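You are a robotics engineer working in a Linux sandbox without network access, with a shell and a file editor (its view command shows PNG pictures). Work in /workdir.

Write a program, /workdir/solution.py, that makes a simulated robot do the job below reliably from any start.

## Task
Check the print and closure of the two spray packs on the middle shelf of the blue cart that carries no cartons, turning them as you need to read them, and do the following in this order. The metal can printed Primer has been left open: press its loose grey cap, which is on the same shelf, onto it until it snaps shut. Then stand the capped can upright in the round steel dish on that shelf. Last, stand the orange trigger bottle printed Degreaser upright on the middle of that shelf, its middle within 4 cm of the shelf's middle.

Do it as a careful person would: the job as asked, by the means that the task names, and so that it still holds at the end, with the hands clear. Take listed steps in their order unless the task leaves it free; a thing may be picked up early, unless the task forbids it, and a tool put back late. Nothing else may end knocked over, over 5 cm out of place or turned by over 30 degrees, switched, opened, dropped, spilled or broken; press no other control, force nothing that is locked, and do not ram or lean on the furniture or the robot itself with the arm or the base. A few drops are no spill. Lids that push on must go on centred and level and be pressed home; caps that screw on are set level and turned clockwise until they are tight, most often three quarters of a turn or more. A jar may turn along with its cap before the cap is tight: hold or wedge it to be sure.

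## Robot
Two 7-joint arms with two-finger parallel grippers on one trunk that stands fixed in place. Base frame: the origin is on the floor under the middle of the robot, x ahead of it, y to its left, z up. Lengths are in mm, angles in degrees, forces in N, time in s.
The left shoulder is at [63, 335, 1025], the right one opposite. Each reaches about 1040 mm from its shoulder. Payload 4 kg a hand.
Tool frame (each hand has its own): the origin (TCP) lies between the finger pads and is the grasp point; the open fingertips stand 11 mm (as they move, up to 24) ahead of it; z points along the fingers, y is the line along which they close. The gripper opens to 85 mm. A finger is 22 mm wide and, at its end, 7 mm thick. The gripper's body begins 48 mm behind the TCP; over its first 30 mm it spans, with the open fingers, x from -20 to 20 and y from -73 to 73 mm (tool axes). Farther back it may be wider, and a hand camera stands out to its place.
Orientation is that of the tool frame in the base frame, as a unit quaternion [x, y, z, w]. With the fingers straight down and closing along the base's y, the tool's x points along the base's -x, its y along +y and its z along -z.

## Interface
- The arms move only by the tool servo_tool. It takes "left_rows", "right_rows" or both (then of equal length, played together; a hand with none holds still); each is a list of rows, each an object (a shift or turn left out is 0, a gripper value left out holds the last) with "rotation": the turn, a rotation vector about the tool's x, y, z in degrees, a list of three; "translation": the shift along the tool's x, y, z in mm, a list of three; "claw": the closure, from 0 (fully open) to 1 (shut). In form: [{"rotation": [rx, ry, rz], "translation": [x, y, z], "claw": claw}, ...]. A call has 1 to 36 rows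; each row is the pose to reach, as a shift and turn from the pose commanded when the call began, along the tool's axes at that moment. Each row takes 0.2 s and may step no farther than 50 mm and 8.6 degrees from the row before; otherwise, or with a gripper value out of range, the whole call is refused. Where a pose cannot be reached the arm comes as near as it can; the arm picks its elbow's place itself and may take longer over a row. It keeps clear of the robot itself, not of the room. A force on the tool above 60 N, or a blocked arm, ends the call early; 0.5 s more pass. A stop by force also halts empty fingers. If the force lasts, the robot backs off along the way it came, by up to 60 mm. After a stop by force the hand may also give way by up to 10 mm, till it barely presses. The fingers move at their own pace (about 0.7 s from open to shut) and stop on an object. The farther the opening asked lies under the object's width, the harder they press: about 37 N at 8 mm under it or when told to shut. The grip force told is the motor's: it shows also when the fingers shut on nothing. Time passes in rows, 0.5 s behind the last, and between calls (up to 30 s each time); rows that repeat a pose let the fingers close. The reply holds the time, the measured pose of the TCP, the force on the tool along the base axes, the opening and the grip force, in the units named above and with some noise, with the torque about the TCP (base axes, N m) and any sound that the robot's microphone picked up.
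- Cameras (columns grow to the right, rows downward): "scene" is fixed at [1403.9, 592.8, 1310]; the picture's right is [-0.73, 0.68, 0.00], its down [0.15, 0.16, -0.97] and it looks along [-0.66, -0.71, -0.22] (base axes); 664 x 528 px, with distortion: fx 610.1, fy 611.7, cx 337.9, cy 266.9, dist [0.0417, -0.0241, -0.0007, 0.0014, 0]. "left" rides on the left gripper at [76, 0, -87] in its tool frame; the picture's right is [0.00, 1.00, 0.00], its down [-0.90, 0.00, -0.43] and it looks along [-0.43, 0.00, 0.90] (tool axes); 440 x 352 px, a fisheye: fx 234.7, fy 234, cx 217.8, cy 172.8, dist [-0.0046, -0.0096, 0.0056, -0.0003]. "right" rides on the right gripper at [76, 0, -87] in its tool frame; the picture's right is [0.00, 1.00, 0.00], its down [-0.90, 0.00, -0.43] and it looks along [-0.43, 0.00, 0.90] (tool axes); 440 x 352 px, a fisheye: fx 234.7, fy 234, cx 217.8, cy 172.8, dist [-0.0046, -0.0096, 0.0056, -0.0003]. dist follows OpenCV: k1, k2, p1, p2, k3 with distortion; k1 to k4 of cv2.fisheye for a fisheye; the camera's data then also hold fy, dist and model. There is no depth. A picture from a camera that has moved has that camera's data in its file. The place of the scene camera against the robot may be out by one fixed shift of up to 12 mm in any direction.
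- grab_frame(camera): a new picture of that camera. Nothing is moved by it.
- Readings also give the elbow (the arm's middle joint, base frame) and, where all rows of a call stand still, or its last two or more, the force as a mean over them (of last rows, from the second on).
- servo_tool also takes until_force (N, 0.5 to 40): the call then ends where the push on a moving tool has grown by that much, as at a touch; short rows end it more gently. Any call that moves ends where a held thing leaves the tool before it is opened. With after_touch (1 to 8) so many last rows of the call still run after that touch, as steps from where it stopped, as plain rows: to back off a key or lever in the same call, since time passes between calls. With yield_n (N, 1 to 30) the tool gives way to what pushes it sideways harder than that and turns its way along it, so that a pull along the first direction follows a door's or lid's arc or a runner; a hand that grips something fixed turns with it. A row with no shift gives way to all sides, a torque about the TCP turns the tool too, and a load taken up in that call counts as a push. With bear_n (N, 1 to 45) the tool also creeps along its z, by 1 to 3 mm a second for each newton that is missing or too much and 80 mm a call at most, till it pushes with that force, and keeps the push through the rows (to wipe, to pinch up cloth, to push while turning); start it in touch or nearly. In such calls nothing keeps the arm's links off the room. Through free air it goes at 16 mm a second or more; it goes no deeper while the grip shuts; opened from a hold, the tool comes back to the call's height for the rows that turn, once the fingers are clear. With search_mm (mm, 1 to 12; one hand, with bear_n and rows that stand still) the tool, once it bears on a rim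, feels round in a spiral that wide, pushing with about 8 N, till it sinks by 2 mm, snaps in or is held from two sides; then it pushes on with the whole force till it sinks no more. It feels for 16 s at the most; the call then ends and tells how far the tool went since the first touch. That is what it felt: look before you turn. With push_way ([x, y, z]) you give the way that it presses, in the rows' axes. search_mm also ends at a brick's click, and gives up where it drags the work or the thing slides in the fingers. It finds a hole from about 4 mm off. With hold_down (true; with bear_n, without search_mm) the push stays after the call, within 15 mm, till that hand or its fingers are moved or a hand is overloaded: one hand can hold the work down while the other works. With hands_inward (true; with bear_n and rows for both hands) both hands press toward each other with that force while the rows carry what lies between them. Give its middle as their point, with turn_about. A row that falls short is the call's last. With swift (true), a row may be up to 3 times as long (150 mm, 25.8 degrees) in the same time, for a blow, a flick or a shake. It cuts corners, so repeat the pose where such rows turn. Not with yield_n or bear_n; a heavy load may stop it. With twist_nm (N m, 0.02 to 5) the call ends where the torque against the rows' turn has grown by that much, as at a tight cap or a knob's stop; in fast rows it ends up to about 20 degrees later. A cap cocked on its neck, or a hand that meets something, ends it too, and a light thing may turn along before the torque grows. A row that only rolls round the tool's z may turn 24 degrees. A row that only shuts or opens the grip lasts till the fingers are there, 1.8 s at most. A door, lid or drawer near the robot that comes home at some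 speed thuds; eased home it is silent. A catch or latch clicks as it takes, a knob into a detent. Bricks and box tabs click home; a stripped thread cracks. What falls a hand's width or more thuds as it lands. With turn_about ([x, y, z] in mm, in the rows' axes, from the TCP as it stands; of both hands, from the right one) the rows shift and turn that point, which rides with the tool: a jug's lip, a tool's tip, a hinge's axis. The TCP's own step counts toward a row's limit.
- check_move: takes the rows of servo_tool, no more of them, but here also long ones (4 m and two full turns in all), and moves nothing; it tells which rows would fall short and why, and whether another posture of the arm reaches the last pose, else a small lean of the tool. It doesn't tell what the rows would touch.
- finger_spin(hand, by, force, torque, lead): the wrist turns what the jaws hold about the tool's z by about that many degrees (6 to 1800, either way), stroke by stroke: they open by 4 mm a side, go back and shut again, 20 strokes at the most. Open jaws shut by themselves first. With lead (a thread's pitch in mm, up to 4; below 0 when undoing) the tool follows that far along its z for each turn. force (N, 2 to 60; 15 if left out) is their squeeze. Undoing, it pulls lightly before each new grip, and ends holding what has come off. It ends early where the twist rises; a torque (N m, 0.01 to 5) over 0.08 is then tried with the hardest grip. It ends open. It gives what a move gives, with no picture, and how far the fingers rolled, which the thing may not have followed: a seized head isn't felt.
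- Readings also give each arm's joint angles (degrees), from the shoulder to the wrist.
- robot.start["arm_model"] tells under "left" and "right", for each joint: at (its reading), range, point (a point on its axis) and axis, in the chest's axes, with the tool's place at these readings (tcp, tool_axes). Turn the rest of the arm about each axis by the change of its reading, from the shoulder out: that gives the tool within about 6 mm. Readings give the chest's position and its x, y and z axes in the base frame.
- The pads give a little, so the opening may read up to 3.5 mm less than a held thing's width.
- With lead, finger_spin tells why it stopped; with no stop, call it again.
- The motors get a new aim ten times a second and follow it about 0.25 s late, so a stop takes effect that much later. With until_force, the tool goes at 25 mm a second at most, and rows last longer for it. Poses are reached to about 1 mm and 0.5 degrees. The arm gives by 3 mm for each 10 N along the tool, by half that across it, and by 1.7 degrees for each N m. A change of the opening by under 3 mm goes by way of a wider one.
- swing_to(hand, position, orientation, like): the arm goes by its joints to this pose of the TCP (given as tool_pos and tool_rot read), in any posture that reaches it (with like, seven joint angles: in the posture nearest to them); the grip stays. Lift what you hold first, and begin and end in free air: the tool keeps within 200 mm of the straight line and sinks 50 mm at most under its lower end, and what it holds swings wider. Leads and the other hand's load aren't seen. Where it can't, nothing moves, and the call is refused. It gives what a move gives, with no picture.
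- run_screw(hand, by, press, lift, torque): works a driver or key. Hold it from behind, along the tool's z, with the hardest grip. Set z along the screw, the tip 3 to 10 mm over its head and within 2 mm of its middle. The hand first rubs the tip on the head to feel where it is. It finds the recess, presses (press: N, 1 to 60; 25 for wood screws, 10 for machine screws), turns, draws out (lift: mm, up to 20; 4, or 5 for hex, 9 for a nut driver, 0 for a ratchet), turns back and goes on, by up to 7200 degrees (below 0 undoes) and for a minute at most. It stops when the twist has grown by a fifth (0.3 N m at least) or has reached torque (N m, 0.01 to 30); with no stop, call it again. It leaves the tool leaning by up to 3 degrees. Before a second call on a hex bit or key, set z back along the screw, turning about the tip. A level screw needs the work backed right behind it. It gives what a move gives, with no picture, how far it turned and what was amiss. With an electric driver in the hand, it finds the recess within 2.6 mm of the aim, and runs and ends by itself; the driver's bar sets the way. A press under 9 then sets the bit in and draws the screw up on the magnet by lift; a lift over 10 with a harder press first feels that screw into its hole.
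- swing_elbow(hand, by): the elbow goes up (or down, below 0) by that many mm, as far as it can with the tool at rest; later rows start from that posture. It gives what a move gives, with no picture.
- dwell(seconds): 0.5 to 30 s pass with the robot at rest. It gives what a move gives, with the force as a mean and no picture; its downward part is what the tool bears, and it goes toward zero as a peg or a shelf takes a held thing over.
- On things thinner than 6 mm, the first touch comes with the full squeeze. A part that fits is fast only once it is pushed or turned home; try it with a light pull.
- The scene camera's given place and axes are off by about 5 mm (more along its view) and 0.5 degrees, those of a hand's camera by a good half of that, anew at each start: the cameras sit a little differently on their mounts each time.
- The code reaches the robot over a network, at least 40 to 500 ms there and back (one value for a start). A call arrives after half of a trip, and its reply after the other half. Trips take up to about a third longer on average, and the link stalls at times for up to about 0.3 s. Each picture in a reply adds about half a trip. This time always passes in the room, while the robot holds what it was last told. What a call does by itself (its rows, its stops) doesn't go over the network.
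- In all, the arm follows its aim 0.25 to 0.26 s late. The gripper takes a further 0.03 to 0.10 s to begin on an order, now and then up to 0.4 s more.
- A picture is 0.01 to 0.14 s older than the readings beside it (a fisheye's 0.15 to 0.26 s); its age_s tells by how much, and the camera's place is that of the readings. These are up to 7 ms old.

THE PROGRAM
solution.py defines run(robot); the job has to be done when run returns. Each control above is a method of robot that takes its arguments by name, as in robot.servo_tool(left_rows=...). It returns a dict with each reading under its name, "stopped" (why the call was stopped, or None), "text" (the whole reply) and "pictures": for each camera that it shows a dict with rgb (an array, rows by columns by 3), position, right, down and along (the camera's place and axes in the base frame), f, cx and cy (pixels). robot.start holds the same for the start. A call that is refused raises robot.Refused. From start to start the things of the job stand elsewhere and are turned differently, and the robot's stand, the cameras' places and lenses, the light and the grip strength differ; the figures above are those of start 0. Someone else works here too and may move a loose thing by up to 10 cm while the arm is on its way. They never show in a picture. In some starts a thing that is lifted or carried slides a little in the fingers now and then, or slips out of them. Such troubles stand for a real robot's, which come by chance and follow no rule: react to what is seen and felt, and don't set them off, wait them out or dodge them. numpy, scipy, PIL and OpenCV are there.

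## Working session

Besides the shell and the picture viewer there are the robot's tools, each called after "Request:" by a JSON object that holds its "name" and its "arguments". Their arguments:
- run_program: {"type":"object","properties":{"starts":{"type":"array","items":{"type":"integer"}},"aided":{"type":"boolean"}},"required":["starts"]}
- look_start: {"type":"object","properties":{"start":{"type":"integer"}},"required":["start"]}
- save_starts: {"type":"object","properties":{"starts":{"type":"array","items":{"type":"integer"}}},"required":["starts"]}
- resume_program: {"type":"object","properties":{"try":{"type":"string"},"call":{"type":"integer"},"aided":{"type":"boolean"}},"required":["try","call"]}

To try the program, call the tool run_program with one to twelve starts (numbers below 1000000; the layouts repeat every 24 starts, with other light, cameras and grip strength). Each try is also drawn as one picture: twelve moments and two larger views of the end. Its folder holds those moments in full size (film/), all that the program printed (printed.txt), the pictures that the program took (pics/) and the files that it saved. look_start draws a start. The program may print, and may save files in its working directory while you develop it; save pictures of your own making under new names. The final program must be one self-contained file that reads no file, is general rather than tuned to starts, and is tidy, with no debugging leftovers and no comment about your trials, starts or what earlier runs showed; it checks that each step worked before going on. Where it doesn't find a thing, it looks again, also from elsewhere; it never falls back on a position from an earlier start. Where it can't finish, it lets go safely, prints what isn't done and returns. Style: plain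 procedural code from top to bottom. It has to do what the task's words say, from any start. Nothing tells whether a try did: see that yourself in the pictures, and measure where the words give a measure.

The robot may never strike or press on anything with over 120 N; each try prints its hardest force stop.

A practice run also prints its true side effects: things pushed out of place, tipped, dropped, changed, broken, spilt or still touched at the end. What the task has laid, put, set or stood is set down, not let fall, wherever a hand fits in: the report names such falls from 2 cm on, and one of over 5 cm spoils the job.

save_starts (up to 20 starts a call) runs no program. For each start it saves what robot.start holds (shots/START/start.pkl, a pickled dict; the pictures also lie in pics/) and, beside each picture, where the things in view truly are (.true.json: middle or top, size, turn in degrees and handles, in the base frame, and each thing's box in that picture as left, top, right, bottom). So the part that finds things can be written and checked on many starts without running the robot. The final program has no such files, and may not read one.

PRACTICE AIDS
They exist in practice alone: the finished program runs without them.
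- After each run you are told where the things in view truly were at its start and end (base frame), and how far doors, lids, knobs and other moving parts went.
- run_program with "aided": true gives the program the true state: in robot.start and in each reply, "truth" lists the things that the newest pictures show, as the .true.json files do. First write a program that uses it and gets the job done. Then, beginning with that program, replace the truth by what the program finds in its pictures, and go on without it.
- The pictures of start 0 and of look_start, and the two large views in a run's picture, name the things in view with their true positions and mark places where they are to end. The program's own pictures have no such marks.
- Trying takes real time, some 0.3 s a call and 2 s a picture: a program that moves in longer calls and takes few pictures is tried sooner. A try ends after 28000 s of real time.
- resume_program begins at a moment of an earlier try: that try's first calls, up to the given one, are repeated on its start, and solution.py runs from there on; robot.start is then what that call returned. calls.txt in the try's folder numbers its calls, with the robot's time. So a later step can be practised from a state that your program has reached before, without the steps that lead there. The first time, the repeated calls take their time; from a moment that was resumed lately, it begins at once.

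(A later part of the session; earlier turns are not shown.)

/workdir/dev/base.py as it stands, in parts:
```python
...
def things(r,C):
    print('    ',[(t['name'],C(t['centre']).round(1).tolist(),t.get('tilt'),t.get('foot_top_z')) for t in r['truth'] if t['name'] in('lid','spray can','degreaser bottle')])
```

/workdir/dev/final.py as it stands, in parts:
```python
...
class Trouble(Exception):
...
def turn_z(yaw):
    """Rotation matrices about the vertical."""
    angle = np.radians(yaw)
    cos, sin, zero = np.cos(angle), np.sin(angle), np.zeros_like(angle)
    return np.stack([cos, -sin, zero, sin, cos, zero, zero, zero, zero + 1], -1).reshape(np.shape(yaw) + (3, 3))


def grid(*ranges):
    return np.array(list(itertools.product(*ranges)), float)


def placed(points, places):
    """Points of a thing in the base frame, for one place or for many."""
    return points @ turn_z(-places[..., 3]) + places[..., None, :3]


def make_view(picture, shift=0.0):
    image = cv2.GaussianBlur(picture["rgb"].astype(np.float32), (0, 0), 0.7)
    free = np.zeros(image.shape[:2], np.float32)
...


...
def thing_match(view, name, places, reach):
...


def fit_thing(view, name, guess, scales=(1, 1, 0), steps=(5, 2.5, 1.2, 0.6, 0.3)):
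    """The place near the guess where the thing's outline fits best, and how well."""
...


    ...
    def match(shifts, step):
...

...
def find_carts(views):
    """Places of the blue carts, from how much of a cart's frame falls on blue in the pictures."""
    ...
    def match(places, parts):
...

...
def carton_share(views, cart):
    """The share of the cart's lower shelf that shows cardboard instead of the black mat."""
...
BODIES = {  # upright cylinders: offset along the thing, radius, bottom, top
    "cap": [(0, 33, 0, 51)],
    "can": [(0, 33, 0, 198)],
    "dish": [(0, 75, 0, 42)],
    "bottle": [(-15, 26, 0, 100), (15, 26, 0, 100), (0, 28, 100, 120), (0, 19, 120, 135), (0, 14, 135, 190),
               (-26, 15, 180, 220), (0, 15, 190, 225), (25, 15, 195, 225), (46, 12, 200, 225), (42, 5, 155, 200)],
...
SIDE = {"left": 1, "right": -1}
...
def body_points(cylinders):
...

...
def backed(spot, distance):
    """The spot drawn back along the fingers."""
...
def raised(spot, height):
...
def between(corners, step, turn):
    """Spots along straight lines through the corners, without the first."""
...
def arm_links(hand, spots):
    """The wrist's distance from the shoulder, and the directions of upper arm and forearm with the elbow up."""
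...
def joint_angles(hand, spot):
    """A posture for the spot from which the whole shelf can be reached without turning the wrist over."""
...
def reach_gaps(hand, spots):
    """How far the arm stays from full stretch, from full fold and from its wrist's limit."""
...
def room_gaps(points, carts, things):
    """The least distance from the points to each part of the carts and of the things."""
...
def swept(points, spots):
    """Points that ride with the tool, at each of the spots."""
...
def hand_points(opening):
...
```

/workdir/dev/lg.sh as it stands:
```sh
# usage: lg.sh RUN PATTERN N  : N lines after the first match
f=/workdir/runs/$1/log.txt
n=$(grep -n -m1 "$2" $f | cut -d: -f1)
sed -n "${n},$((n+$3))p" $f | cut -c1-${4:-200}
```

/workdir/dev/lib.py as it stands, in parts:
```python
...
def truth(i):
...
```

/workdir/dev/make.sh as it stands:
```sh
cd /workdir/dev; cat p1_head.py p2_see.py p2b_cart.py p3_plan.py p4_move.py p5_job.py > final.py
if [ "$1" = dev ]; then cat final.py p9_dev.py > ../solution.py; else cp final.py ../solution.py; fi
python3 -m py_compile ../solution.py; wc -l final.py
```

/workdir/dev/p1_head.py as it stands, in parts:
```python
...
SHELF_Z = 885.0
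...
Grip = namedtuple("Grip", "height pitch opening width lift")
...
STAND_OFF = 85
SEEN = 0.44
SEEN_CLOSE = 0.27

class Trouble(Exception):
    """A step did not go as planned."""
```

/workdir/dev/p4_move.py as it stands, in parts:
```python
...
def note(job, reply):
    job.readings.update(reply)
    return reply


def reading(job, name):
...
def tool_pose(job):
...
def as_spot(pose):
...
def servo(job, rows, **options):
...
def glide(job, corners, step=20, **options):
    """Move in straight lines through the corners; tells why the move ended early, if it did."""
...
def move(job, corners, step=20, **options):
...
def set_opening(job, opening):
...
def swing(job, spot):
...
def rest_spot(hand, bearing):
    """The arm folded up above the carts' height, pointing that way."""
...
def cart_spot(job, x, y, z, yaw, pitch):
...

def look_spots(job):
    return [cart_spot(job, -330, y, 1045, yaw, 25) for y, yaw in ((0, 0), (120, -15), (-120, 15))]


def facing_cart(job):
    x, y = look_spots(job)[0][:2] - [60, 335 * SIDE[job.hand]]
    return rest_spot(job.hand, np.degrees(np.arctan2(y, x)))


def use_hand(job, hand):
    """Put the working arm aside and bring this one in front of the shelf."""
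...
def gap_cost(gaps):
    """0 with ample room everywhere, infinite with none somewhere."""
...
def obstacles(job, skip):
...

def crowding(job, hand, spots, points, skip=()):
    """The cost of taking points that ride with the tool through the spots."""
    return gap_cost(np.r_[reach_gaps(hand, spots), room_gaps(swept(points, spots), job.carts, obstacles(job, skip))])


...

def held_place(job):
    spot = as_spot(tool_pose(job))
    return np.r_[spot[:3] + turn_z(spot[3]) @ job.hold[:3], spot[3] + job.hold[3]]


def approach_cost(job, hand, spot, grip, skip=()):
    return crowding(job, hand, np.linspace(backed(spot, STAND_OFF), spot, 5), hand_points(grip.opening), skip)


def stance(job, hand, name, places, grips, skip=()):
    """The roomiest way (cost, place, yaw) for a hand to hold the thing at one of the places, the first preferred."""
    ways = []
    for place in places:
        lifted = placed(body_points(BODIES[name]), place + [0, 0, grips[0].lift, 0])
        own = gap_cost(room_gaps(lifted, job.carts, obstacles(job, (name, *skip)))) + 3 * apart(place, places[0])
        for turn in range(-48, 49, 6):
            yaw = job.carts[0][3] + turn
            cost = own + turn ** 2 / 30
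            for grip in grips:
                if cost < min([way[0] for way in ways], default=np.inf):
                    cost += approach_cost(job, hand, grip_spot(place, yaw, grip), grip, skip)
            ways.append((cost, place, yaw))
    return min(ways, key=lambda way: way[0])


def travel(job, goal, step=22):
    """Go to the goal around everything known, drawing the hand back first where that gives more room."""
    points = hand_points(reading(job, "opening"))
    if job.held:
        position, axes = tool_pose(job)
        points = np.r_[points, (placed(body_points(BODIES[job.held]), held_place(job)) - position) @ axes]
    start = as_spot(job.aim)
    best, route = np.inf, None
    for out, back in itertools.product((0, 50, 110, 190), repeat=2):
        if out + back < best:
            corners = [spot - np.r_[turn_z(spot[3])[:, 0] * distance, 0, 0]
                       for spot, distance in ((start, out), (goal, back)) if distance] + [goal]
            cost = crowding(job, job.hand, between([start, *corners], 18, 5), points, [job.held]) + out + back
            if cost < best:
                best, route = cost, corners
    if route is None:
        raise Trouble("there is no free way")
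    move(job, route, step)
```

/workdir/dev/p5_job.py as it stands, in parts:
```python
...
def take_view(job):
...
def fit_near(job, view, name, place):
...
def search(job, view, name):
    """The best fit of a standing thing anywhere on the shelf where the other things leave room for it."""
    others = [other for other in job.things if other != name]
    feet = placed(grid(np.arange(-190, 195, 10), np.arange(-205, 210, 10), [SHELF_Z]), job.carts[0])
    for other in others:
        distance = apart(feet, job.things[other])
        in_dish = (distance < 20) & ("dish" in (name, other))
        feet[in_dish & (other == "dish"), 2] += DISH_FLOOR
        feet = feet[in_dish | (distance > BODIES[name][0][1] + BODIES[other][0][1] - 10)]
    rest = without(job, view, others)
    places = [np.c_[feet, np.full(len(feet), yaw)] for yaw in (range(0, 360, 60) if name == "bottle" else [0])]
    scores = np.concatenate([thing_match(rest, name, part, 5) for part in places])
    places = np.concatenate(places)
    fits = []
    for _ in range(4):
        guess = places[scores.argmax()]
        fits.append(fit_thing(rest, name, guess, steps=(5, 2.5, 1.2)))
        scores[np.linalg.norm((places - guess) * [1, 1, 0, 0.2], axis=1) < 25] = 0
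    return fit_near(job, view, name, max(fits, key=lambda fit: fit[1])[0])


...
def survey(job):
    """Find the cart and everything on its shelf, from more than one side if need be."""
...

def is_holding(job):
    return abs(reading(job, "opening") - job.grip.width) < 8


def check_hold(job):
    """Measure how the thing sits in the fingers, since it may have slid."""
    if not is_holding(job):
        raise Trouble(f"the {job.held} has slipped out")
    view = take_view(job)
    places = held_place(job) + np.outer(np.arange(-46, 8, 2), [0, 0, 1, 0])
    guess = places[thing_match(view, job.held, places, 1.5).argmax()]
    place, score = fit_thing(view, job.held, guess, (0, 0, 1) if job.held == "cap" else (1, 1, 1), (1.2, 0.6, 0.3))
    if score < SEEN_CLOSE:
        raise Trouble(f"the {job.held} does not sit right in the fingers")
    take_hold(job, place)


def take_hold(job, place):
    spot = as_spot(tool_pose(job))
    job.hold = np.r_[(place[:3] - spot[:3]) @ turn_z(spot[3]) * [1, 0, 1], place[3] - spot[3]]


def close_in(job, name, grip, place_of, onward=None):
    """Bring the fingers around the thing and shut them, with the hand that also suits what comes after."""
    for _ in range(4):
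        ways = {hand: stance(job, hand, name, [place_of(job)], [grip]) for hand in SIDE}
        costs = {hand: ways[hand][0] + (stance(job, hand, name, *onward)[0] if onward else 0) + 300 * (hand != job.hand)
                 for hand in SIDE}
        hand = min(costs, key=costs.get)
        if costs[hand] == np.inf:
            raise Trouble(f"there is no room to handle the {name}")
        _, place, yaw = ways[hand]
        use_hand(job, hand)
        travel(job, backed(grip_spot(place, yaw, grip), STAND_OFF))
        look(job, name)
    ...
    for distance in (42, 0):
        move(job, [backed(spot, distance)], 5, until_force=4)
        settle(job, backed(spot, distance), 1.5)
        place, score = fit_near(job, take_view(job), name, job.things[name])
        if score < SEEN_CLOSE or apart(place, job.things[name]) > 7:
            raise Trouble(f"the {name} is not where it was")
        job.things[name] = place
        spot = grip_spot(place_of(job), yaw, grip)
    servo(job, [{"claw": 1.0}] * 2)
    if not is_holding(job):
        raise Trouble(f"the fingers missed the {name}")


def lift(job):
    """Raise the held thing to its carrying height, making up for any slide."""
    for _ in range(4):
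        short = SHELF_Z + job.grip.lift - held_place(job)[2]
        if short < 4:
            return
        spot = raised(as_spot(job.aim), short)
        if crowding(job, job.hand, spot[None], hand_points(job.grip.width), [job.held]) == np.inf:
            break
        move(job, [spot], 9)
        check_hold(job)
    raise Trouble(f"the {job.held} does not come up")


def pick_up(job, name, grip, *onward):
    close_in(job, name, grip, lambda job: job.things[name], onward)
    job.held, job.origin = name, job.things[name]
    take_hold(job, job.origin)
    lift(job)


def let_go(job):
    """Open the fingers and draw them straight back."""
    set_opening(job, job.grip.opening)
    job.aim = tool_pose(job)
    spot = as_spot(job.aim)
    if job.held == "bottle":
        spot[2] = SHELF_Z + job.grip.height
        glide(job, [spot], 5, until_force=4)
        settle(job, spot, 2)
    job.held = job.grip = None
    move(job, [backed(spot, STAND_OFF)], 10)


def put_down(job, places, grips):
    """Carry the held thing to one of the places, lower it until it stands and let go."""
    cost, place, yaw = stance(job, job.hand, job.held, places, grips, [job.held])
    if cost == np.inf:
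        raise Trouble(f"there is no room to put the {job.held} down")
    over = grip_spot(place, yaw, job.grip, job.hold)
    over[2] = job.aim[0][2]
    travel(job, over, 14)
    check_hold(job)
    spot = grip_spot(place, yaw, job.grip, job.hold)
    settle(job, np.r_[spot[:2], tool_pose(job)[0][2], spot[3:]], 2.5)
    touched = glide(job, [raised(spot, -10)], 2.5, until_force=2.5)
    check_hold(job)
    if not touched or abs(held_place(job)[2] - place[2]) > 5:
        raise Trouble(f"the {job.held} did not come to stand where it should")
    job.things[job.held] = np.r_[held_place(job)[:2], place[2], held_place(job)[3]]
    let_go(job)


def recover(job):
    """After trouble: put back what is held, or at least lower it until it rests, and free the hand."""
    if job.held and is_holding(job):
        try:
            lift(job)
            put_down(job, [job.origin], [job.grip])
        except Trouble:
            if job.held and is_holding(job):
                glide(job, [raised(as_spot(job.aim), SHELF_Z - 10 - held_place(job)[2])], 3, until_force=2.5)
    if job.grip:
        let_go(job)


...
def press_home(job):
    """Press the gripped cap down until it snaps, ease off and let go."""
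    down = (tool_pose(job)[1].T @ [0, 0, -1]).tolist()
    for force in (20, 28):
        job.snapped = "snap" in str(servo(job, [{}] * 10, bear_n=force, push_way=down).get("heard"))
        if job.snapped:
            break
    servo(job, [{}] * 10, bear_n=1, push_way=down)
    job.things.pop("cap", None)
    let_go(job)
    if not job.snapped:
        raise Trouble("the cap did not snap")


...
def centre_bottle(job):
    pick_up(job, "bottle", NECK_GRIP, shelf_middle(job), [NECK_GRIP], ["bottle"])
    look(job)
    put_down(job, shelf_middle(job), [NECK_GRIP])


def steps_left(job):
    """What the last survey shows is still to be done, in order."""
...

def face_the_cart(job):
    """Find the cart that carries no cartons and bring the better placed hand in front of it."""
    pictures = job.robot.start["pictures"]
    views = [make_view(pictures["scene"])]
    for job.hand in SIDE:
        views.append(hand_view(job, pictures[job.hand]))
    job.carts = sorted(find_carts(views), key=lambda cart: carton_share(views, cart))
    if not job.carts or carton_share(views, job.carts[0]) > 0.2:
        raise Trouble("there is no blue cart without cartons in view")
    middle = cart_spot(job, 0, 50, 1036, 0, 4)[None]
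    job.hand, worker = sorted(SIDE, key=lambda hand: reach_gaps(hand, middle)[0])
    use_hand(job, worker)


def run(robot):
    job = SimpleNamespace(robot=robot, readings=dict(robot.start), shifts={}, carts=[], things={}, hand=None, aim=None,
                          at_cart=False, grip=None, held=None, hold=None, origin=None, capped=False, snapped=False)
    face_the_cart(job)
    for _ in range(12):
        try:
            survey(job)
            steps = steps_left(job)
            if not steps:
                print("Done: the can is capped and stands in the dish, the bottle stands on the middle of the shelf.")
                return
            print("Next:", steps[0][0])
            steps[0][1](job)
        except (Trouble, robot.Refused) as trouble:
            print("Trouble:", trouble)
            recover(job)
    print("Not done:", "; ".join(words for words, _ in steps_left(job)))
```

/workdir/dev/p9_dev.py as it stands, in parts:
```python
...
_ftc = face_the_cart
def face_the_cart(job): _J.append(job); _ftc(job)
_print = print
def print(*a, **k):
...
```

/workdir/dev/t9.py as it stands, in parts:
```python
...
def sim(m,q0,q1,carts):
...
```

```bash
cd /workdir/dev; cat > st.py <<'E'
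import re,glob,sys,numpy as np,collections
np.set_printoptions(suppress=True,linewidth=200,precision=1)
D=collections.defaultdict(list)
for pat in sys.argv[1:]:
  for f in sorted(glob.glob(f'../runs/{pat}*/log.txt')):
    last='';step='';sc=None;o=85;prevhold=None
    for l in open(f):
        if l.startswith('>>> Next'): step=l.split()[2]+l.split()[4]
        m=re.match(r'\d+ t\d+ (\w) (\S+) .* o (\S+) ',l)
        if m: last=m[2]; o=float(m[3])
        m=re.match(r'\s+inhand (\S+)',l)
        if m: sc=float(m[1])
        m=re.match(r'\s+hold \[([^\]]*)\] err \[([^\]]*)\]',l)
        if m:
            h=np.array(m[1].split(),float)
            if sc is not None:
                D[('hold',step,last)].append(np.r_[sc*100,np.array(m[2].split(),float)])
                if np.abs(h-prevhold)[:3].max()>5: print('slide',f[8:20],step,last,(h-prevhold))
            prevhold=h; sc=None
        m=re.match(r'\s+fit (\w+) \[[^\]]*\] (\S+) err \[([^\]]*)\]',l)
        if m and (last.startswith('survey') or (m[1] in step and 'close_in' in last) or m[1]=='can' and last=='cap_the_can/travel' or m[1]=='dish' and step=='standcan'):
            D[('fit '+m[1],step if not last.startswith('survey') else '',last)].append(np.r_[float(m[2])*100,np.array(m[3].split(),float)])
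for k,v in sorted(D.items()):
    v=np.array(v); print(*k,len(v),'score',np.percentile(v[:,0],[0,10,50]),'err lo',np.percentile(v[:,1:],2,axis=0),'hi',np.percentile(v[:,1:],98,axis=0))
E
python3 st.py 011 012; grep -h "use_hand/swing" ../runs/012*/log.txt | wc -l; for f in ../runs/012*; do echo $f $(grep "swing" $f/log.txt | awk '{print $3}' | tr -d '\n'); done; cat t9.py
```

```text
slide 012_start28/ standcan pick_up/lift [  1.    0.  -27.7   0. ]
slide 012_start29/ standcan put_down/travel [-0.2  0.  -6.   0. ]
slide 012_start30/ standcan pick_up/lift [  1.1   0.  -31.9   0. ]
slide 012_start30/ standcan pick_up/lift [  9.1   0.  -10.    0. ]
slide 012_start30/ standbottle centre_bottle/put_down [  9.4  -0.   -4.8 -17.1]
slide 012_start30/ standbottle recover/lift [  9.5   0.  -11.    6.3]
slide 012_start30/ standbottle recover/lift [ 8.6  0.   0.5 14.4]
fit bottle  survey/set_opening 58 score [ 5.  37.7 60.5] err lo [ -47.4 -179.9    0.   -68.7] hi [431.  151.6  21.5 107.3]
fit bottle  survey/travel 97 score [ 0. 12. 53.] err lo [ -12.2 -185.3    0.  -151.7] hi [754.9 193.1 899.1 105.8]
fit bottle standbottle close_in/settle 20 score [37.  38.9 46. ] err lo [-4.  -2.2  0.   0.6] hi [3.5 2.4 0.  8.6]
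fit bottle standbottle close_in/travel 50 score [55. 55. 58.] err lo [-5.1 -1.8  0.  -5.7] hi [1.2 3.  0.  5.6]
fit bottle standbottle pick_up/close_in 80 score [36. 38. 44.] err lo [-3.7 -2.   0.   0.1] hi [2.4 2.5 0.  6.8]
fit can  survey/set_opening 48 score [53. 56. 58.] err lo [-8.1 -1.7  0.   0. ] hi [3.4 4.7 0.  0. ]
fit can  survey/travel 55 score [51. 55. 60.] err lo [-6.1 -2.1  0.   0. ] hi [2.7 3.7 0.  0. ]
fit can presscap cap_the_can/travel 13 score [56. 57. 59.] err lo [-2.2 -2.3  0.   0. ] hi [5.6 2.2 0.  0. ]
fit can standcan close_in/travel 13 score [52.  54.8 60. ] err lo [-4.7 -2.1  0.   0. ] hi [1. 2. 0. 0.]
fit can standcan pick_up/close_in 26 score [51. 53. 55.] err lo [-4.1 -2.4  0.   0. ] hi [0.7 1.5 0.  0. ]
fit cap  survey/travel 13 score [68.  69.2 71. ] err lo [-3.8 -2.5  0.   0. ] hi [1.5 5.  0.  0. ]
fit cap presscap close_in/settle 12 score [62. 65. 69.] err lo [-1.5 -2.1  0.   0. ] hi [0.9 1.5 0.  0. ]
fit cap presscap close_in/travel 26 score [66.  70.  74.5] err lo [-3.  -2.4  0.   0. ] hi [4.  2.3 0.  0. ]
fit cap presscap pick_up/close_in 40 score [60.  64.8 68. ] err lo [-2.7 -1.7  0.   0. ] hi [1.1 1.7 0.  0. ]
fit dish  survey/set_opening 48 score [44.  50.7 56. ] err lo [-3.1 -1.6  0.   0. ] hi [4. 4. 0. 0.]
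fit dish  survey/travel 55 score [50.  54.4 60. ] err lo [-3.9 -1.9  0.   0. ] hi [3.1 3.6 0.  0. ]
fit dish standcan close_in/travel 13 score [57. 58. 61.] err lo [-2.9 -1.1  0.   0. ] hi [1.7 3.5 0.  0. ]
fit dish standcan pick_up/lift 4 score [38. 38. 39.] err lo [-1.9 -2.   0.   0. ] hi [3.1 6.7 0.  0. ]
hold presscap <module>/cap_the_can 13 score [27.  28.8 33. ] err lo [-2.8 -0.3 -0.8  0. ] hi [3.2 0.5 1.1 0. ]
hold presscap cap_the_can/put_down 13 score [37.  39.2 53. ] err lo [-2.4 -0.5 -0.5  0. ] hi [0.9 0.7 1.  0. ]
hold presscap cap_the_can/travel 13 score [45. 45. 51.] err lo [-3.1 -0.6 -0.8  0. ] hi [0.6 0.5 0.8 0. ]
hold presscap pick_up/lift 26 score [28.  33.5 45.5] err lo [-2.6 -0.7 -0.9  0. ] hi [0.9 0.3 1.  0. ]
hold presscap put_down/travel 13 score [36.  38.2 54. ] err lo [-2.3 -0.6 -0.5  0. ] hi [0.5 0.4 1.6 0. ]
hold standbottle centre_bottle/put_down 8 score [29. 36. 42.] err lo [-13.   -0.6   0.6 -11.5] hi [ 2.   0.3 10.9  3.3]
hold standbottle pick_up/lift 12 score [33. 33. 36.] err lo [-3.4 -1.6 -0.   0.6] hi [0.7 0.4 2.4 4.1]
hold standbottle put_down/travel 9 score [34.  34.8 37. ] err lo [-3.3 -0.9  0.7  0.6] hi [3.6 0.6 3.7 3.4]
hold standbottle recover/lift 2 score [33.  33.5 35.5] err lo [ -6.3  -0.7   0.7 -11.9] hi [ 2.1 -0.2  1.1  1.9]
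hold standbottle recover/put_down 1 score [45. 45. 45.] err lo [ 2.9 -0.7  2.3  1.3] hi [ 2.9 -0.7  2.3  1.3]
hold standcan pick_up/lift 16 score [40. 51. 54.] err lo [-6.6 -0.6 -0.7  0. ] hi [1.1 0.6 7.  0. ]
hold standcan put_down/travel 13 score [48.  50.8 56. ] err lo [-1.9 -0.9 -1.   0. ] hi [1.  0.7 1.  0. ]
hold standcan stand_can_in_dish/put_down 13 score [51.  52.2 54. ] err lo [-2.1 -0.5 -0.7  0. ] hi [1.1 0.7 0.6 0. ]
56
../runs/012_start25 rrll
../runs/012_start26 llrr
../runs/012_start27 llrr
../runs/012_start28 llrr
../runs/012_start29 rrll
../runs/012_start30 rrll
../runs/012_start31 rrllllrr
../runs/012_start32 llrr
../runs/012_start33 rrllllrr
../runs/012_start34 llrr
../runs/012_start35 rrll
../runs/012_start42 rrll
exec(''.join(open(f).read() for f in ('p1_head.py','p2_see.py','p2b_cart.py','p3_plan.py','data.py')))
HP=hand_points(85)
def sim(m,q0,q1,carts):
    best=[]; 
    for t in np.linspace(0,1,25):
        p,R,pts,_=lib.fk(m,q0+(q1-q0)*t); p=p+[0,0,1025]; best.append((room_gaps(HP@R.T+p,carts,[]).min(),t,p))
    P=np.array([b[2] for b in best]); d=unit(P[-1]-P[0]); dev=np.linalg.norm(np.cross(P-P[0],d),axis=1).max()
    g=min(best,key=lambda b:b[0]); return '%4.0f@%.1f dev%3.0f dip%3.0f'%(g[0],g[1],dev,min(P[0,2],P[-1,2])-P[:,2].min())
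def cartspot(c,u,v,z,yaw,pitch): return np.r_[placed(np.array([[u,v,z]],float),c)[0],c[3]+yaw,pitch]

from scipy.optimize import least_squares
def rest(h,az,r=430,z=1340,pitch=-5): return np.array([60+r*np.cos(np.radians(az)),335*SIDE[h]+r*np.sin(np.radians(az)),z,az,pitch])

for i in range(24):
    s=lib.start(i); c=np.array([*lib.truth(i)['left blue cart middle shelf']['top'][:2],0,-10.]); carts=[c,np.r_[placed(np.array([[22.,-660,0]]),c)[0],-10]]
    out=[]
    for h in ('left','right'):
        q=np.array(s[h+'_joint angles']); m=s['arm_model'][h]
        look=cartspot(c,-330,0,1045,0,25); az=-25*SIDE[h]
        qr=joint_angles(h,rest(h,az,410)); qh=joint_angles(h,rest(h,60*SIDE[h],410))
        out+=[h[0],'rdy',sim(m,q,qr,carts),'look',sim(m,qr,joint_angles(h,look),carts),'h-r',sim(m,qh,qr,carts)]
    print(i,*out, q[[0,2,4,6]] if i in (3,4,12) else '')
print(qr)
```

```bash
cd /workdir/dev; python3 - <<'E'
import re
def sub(f,old,new):
    s=open(f).read(); assert s.count(old)==1,(f,old,s.count(old)); open(f,'w').write(s.replace(old,new))
def block(f,a,b,new):
    s=open(f).read(); i=s.index(a); j=s.index(b,i) if b else len(s); open(f,'w').write(s[:i]+new+s[j:])
block('p1_head.py','Grip = ','STAND_OFF','''Grip = namedtuple("Grip", "height ahead pitch opening width lift")
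CAP_FROM_ABOVE = Grip(height=40, ahead=1, pitch=24, opening=85, width=65, lift=18)
CAP_LEVEL = Grip(height=36, ahead=2, pitch=3, opening=85, width=65, lift=20)
CAN_GRIP = Grip(height=88, ahead=-4, pitch=5, opening=85, width=64, lift=68)
COLLAR_GRIP = Grip(height=160, ahead=0, pitch=4, opening=46, width=32, lift=14)
''')
sub('p1_head.py','SEEN_CLOSE = 0.27','SEEN_CLOSE = 0.2')
f='p4_move.py'
sub(f,'''    job.readings.update(reply)
''','''    job.readings.update(reply)
    job.snapped |= "snap" in str(reply.get("heard"))
''')
block(f,'def look_spots','def facing_cart','''def look_spots(job):
    """Spots from which the hand camera sees the whole shelf, turned so that the arm has room."""
    spots = []
    for y, yaw in ((0, 0), (120, -15), (-120, 15)):
        turned = [cart_spot(job, -330, y, 1045, yaw + turn, 25) for turn in (0, 8, -8, 16, -16)]
        spots.append(min(turned, key=lambda spot: gap_cost(reach_gaps(job.hand, spot[None]))))
    return spots


''')
block(f,'def crowding','def held_place','''def all_gaps(job, hand, spots, points, skip=()):
    return np.r_[reach_gaps(hand, spots), room_gaps(swept(points, spots), job.carts, obstacles(job, skip))]


def crowding(job, hand, spots, points, skip=()):
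    """The cost of taking points that ride with the tool through the spots."""
    return gap_cost(all_gaps(job, hand, spots, points, skip))


def grip_spot(place, yaw, grip, hold=None):
    """Where the TCP is when it holds a thing that stands at the place."""
    hold = [grip.ahead, 0, -grip.height] if hold is None else hold[:3]
    return np.r_[place[:3] - turn_z(yaw) @ hold, yaw, grip.pitch]


''')
block(f,'def approach_cost','def stance','''def approach_cost(job, hand, spot, grip, skip=()):
    """The cost of reaching the spot along the fingers; a stretched arm counts too, as it lifts poorly."""
    spots = np.linspace(backed(spot, STAND_OFF), spot, 5)
    stretch = max(arm_links(hand, spots)[0].max() - 620, 0)
    return crowding(job, hand, spots, hand_points(grip.opening), skip) + 5 * stretch


''')
block(f,'def travel',None,'''def travel(job, goal, step=22, **options):
    """Go to the goal around everything known, drawing the hand back first where that gives more room."""
    points = hand_points(reading(job, "opening"))
    if job.held:
        position, axes = tool_pose(job)
        points = np.r_[points, (placed(body_points(BODIES[job.held]), held_place(job)) - position) @ axes]
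    start = as_spot(job.aim)
    already_near = np.minimum(all_gaps(job, job.hand, start[None], points, [job.held]) - 2, 0)
    best, route = np.inf, None
    for out, back in itertools.product((0, 50, 110, 190), repeat=2):
        if out + back < best:
            corners = [spot - np.r_[turn_z(spot[3])[:, 0] * distance, 0, 0]
                       for spot, distance in ((start, out), (goal, back)) if distance] + [goal]
            gaps = all_gaps(job, job.hand, between([start, *corners], 18, 5), points, [job.held])
            cost = gap_cost(gaps - already_near) + out + back
            if cost < best:
                best, route = cost, corners
    if route is None:
        raise Trouble("there is no free way")
    move(job, route, step, **options)
''')
f='p5_job.py'
sub(f,'''    return fit_near(job, view, name, max(fits, key=lambda fit: fit[1])[0])
''','''    place, score = fit_near(job, view, name, max(fits, key=lambda fit: fit[1])[0])
    return place, score * (np.abs((place[:3] - job.carts[0][:3]) @ turn_z(job.carts[0][3]))[:2].max() < 215)
''')
block(f,'def is_holding','def take_hold','''def is_holding(job):
    return abs(reading(job, "opening") - job.grip.width) < 8 and reading(job, "grip_force") > 4


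def check_hold(job):
    """Measure how the thing sits in the fingers, since it may have slid."""
    if not is_holding(job):
        raise Trouble(f"the {job.held} has slipped out")
    view = take_view(job)
    depth = 0 if job.held == "cap" else 1
    slides = grid(np.unique(depth * np.arange(-15, 28, 3)), [0], np.arange(-46, 8, 2))
    places = held_place(job) + np.c_[slides @ turn_z(-as_spot(job.aim)[3]), np.zeros(len(slides))]
    guess = places[thing_match(view, job.held, places, 1.8).argmax()]
    place, score = fit_thing(view, job.held, guess, (depth, depth, 1), (1.2, 0.6, 0.3))
    if score < SEEN_CLOSE:
        raise Trouble(f"the {job.held} does not sit right in the fingers")
    take_hold(job, place)


''')
sub(f,'+ 300 * (hand != job.hand)','+ 200 * (hand != job.hand)')
sub(f,'''    servo(job, [{"claw": 1.0}] * 2)
''','''    set_opening(job, grip.width - 11)
''')
block(f,'def lift','def pick_up','''def lift(job):
    """Raise the held thing to its carrying height, making up for any slide.

    At full stretch the shoulder may only take the weight; the bottle then skims the mat.
    """
    for _ in range(4):
        short = SHELF_Z + job.grip.lift - job.aim[0][2] - job.hold[2]
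        if short < 4:
            return
        spot = raised(as_spot(job.aim), short)
        if crowding(job, job.hand, spot[None], hand_points(job.grip.width), [job.held]) == np.inf:
            break
        move(job, [spot], 7)
        check_hold(job)
    raise Trouble(f"the {job.held} does not come up")


''')
block(f,'def let_go','def recover','''def let_go(job):
    """Open the fingers and draw them straight back."""
    set_opening(job, job.grip.opening)
    job.aim = tool_pose(job)
    spot = as_spot(job.aim)
    if job.held == "bottle":
        place, score = fit_thing(take_view(job), "bottle", np.r_[held_place(job)[:2], SHELF_Z, held_place(job)[3]])
        sideways = turn_z(spot[3])[:, 1]
        if score >= SEEN_CLOSE:
            spot[:3] += sideways * np.clip((place[:3] - spot[:3]) @ sideways, -7, 7)
        spot[2] = SHELF_Z + job.grip.height
        glide(job, [spot], 4, until_force=4)
    job.held = job.grip = None
    move(job, [backed(spot, 55)], 7)
    set_opening(job, 85)
    move(job, [backed(spot, STAND_OFF)])


def put_down(job, places, grips):
    """Carry the held thing to one of the places, lower it until it stands and let go."""
    cost, place, yaw = stance(job, job.hand, job.held, places, grips, [job.held])
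    if cost == np.inf:
        raise Trouble(f"there is no room to put the {job.held} down")
    travel(job, np.r_[grip_spot(place, yaw, job.grip, job.hold)[:2], job.aim[0][2], yaw, job.grip.pitch], 8)
    check_hold(job)
    spot = grip_spot(place, yaw, job.grip, job.hold)
    touched = glide(job, [np.r_[spot[:2], job.aim[0][2], spot[3:]], raised(spot, -12)], 2.5, until_force=2.5)
    check_hold(job)
    if not touched or abs(held_place(job)[2] - place[2]) > 5:
        raise Trouble(f"the {job.held} did not come to stand where it should")
    job.things[job.held] = np.r_[held_place(job)[:2], place[2], held_place(job)[3]]
    let_go(job)


''')
sub(f,'''        job.snapped = "snap" in str(servo(job, [{}] * 10, bear_n=force, push_way=down).get("heard"))
''','''        servo(job, [{}] * 10, bear_n=force, push_way=down)
''')
s=open(f).read().replace('NECK_GRIP','COLLAR_GRIP'); open(f,'w').write(s)
sub(f,'''    for _ in range(12):
        try:
            survey(job)
            steps = steps_left(job)
''','''    tried = []
    for _ in range(12):
        try:
            survey(job)
            steps = steps_left(job)
''')
sub(f,'''            print("Next:", steps[0][0])
            steps[0][1](job)
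''','''            words, step = steps[0]
            if tried.count(words) == 4:
                break
            tried.append(words)
            print("Next:", words)
            step(job)
''')
E
cat > t10.py <<'E'
exec(open('t9.py').read().split('for i in range(24)')[0]); exec(open('p4_move.py').read())
for i in range(24):
    s=lib.start(i); c=np.array([*lib.truth(i)['left blue cart middle shelf']['top'][:2],0,-10.]); carts=[c,np.r_[placed(np.array([[22.,-660,0]]),c)[0],-10]]
    out=[]
    for h in ('left','right'):
        q=np.array(s[h+'_joint angles']); m=s['arm_model'][h]; job=SimpleNamespace(hand=h,carts=carts)
        L=look_spots(job); qr=joint_angles(h,facing_cart(job))
        out+=[h[0],[int(l[3]+10) for l in L],[int(reach_gaps(h,l[None]).min()) for l in L],'rdy',sim(m,q,qr,carts),'look',sim(m,qr,joint_angles(h,L[0]),carts)]
    print(i,*out)
E
python3 t10.py; sh make.sh dev
```

```text
0 l [0, -15, 15] [58, 28, 38] rdy  213@0.5 dev156 dip  5 look   95@0.7 dev 61 dip  0 r [0, -7, 15] [39, 30, 32] rdy  191@0.0 dev148 dip  6 look   70@0.8 dev 96 dip  0
1 l [0, -15, 15] [54, 26, 39] rdy  211@0.5 dev162 dip  8 look   95@0.7 dev 58 dip  0 r [0, -7, 15] [38, 29, 38] rdy  190@0.0 dev145 dip  6 look   70@0.8 dev102 dip  0
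2 l [0, -15, 15] [60, 61, 40] rdy  278@0.5 dev155 dip  4 look  103@0.8 dev 81 dip  0 r [0, -15, 15] [46, 29, 30] rdy  217@1.0 dev154 dip  6 look   82@0.8 dev 84 dip  0
3 l [0, -15, 7] [57, 79, 45] rdy  286@0.0 dev163 dip  2 look  100@0.8 dev115 dip  0 r [0, -15, 31] [52, 34, 25] rdy  206@1.0 dev160 dip  9 look   88@0.7 dev 62 dip  0
4 l [0, -15, 15] [53, 67, 34] rdy  251@0.0 dev144 dip  4 look   95@0.8 dev102 dip  0 r [0, -15, -1] [47, 30, 9] rdy  169@1.0 dev164 dip 24 look   75@0.7 dev 61 dip  0
5 l [0, -15, 15] [67, 65, 46] rdy  285@0.5 dev156 dip  6 look  110@0.8 dev 70 dip  0 r [0, -15, 15] [46, 28, 61] rdy  251@1.0 dev155 dip  5 look   85@0.8 dev111 dip  0
6 l [0, -15, 15] [56, 45, 45] rdy  243@0.5 dev145 dip  7 look  105@0.7 dev 55 dip  0 r [0, -7, 15] [40, 26, 57] rdy  223@0.0 dev153 dip  4 look   78@0.8 dev128 dip  0
7 l [0, -31, 15] [42, 11, 32] rdy  157@0.5 dev141 dip  7 look   78@0.7 dev 58 dip  0 r [0, -7, 7] [33, 25, 28] rdy  122@0.0 dev146 dip  5 look   54@0.7 dev 88 dip  0
8 l [0, -7, 15] [50, 25, 33] rdy  188@0.0 dev151 dip  4 look   85@0.7 dev 69 dip  0 r [0, -7, -1] [36, 29, 25] rdy  151@1.0 dev145 dip  7 look   60@0.7 dev 75 dip  0
9 l [0, -31, 15] [26, 16, 34] rdy  150@0.5 dev149 dip 10 look   78@0.6 dev 53 dip  0 r [0, -7, 15] [32, 24, 34] rdy  122@0.0 dev146 dip  4 look   57@0.8 dev105 dip  0
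10 l [0, -15, 15] [58, 80, 37] rdy  300@0.0 dev150 dip  4 look  101@0.8 dev108 dip  0 r [0, -15, 31] [51, 33, 24] rdy  207@1.0 dev153 dip  8 look   87@0.7 dev 65 dip  0
11 l [0, -15, 15] [62, 53, 42] rdy  263@0.5 dev152 dip  5 look  104@0.8 dev 70 dip  0 r [0, -15, 15] [44, 27, 42] rdy  223@1.0 dev153 dip  6 look   81@0.8 dev 96 dip  0
12 l [0, -15, 15] [58, 78, 38] rdy  298@0.0 dev168 dip  7 look  102@0.8 dev101 dip  0 r [0, -15, 7] [50, 32, 24] rdy  209@1.0 dev162 dip  5 look   86@0.7 dev 69 dip  0
13 l [0, -15, 15] [49, 35, 32] rdy  188@0.0 dev165 dip  4 look   86@0.8 dev 82 dip  0 r [0, -15, -1] [39, 24, 7] rdy  142@1.0 dev146 dip  8 look   60@0.7 dev 66 dip  0
14 l [0, -15, 15] [64, 67, 43] rdy  294@0.5 dev155 dip  5 look  107@0.8 dev 79 dip  0 r [0, -15, 15] [47, 29, 45] rdy  238@1.0 dev148 dip  7 look   86@0.8 dev 93 dip  0
15 l [0, -15, 15] [42, 46, 47] rdy  193@0.6 dev239 dip 52 look  104@0.7 dev 49 dip  0 r [0, 1, 15] [38, 11, 55] rdy  220@0.0 dev148 dip  4 look   77@0.8 dev155 dip  0
16 l [0, -15, 15] [57, 41, 43] rdy  226@0.5 dev152 dip  6 look  103@0.7 dev 56 dip  0 r [0, -7, 15] [40, 31, 57] rdy  225@1.0 dev142 dip  6 look   76@0.8 dev120 dip  0
17 l [0, -15, 15] [37, 48, 48] rdy  206@0.7 dev162 dip 16 look  103@0.7 dev 48 dip  0 r [0, -15, 15] [37, -86, 54] rdy  210@0.0 dev159 dip  3 look   77@0.8 dev167 dip  0
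18 l [16, -31, 15] [27, 4, 32] rdy   93@0.5 dev147 dip  7 look   49@0.6 dev 62 dip  0 r [0, 1, 15] [27, 27, 39] rdy   73@0.0 dev146 dip  3 look   51@0.8 dev119 dip  0
19 l [0, -15, 15] [60, 63, 40] rdy  282@0.5 dev144 dip  5 look  103@0.8 dev 83 dip  0 r [0, -15, 15] [46, 30, 28] rdy  216@1.0 dev150 dip 13 look   82@0.8 dev 81 dip  0
20 l [0, -31, 15] [53, 30, 36] rdy  193@0.5 dev145 dip  7 look   89@0.7 dev 59 dip  0 r [0, -7, 15] [36, 28, 24] rdy  168@0.0 dev143 dip  6 look   64@0.8 dev 93 dip  0
21 l [0, -15, 15] [38, 47, 48] rdy  208@0.6 dev157 dip 13 look  103@0.7 dev 48 dip  0 r [0, -15, 15] [38, -79, 54] rdy  222@0.0 dev144 dip  4 look   77@0.8 dev163 dip  0
22 l [0, -15, 15] [60, 63, 40] rdy  286@0.5 dev150 dip  6 look  103@0.8 dev 82 dip  0 r [0, -15, 15] [46, 29, 29] rdy  216@1.0 dev153 dip  7 look   82@0.8 dev 82 dip  0
23 l [0, -15, 15] [62, 44, 42] rdy  247@0.5 dev146 dip  8 look  102@0.8 dev 64 dip  0 r [0, -15, 15] [42, 25, 44] rdy  218@1.0 dev151 dip  5 look   78@0.8 dev102 dip  0
969 final.py
```

```bash
cd /workdir/dev; cat > ed.py <<'E'
def sub(f,old,new):
    s=open(f).read(); assert s.count(old)==1,(f,old,s.count(old)); open(f,'w').write(s.replace(old,new))
def block(f,a,b,new):
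    s=open(f).read(); i=s.index(a); j=s.index(b,i) if b else len(s); open(f,'w').write(s[:i]+new+s[j:])
E
python3 - <<'E'
from ed import *
f='p5_job.py'
block(f,'def face_the_cart',None,'''def face_the_cart(job):
    """Find the cart that carries no cartons and bring the better placed hand in front of it."""
    views = [make_view(job.robot.grab_frame(camera="scene")["pictures"]["scene"])]
    for bearing in (None, 0, 30):
        for job.hand in SIDE:
            if bearing is not None:
                swing(job, np.r_[rest_spot(job.hand, bearing * SIDE[job.hand])[:4], 35])
            views.append(take_view(job))
        job.carts = sorted(find_carts(views), key=lambda cart: carton_share(views, cart))
        if job.carts and carton_share(views, job.carts[0]) < 0.2:
            break
    else:
        raise Trouble("there is no blue cart without cartons in view")
    middle = cart_spot(job, 0, 50, 1036, 0, 4)[None]
    job.hand, worker = sorted(SIDE, key=lambda hand: reach_gaps(hand, middle)[0])
    use_hand(job, worker)


def run(robot):
    job = SimpleNamespace(robot=robot, readings=dict(robot.start), shifts={}, carts=[], things={}, hand=None, aim=None,
                          at_cart=False, grip=None, held=None, hold=None, origin=None, capped=False, snapped=False)
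    tried = []
    for _ in range(12):
        try:
            if not job.at_cart:
                face_the_cart(job)
            survey(job)
            steps = steps_left(job)
            if not steps:
                print("Done: the can is capped and stands in the dish, the bottle stands on the middle of the shelf.")
                return
            words, step = steps[0]
            if tried.count(words) == 4:
                break
            tried.append(words)
            print("Next:", words)
            step(job)
        except (Trouble, robot.Refused) as trouble:
            print("Trouble:", trouble)
            recover(job)
    print("Not done:", "; ".join(words for words, _ in steps_left(job)))
''')
f='p9_dev.py'
sub(f,"def face_the_cart(job): _J.append(job); _ftc(job)","def face_the_cart(job): _J.append(job); job.hand = job.hand or 'left'; _ftc(job)")
E
sh make.sh dev
```

```text
974 final.py
```

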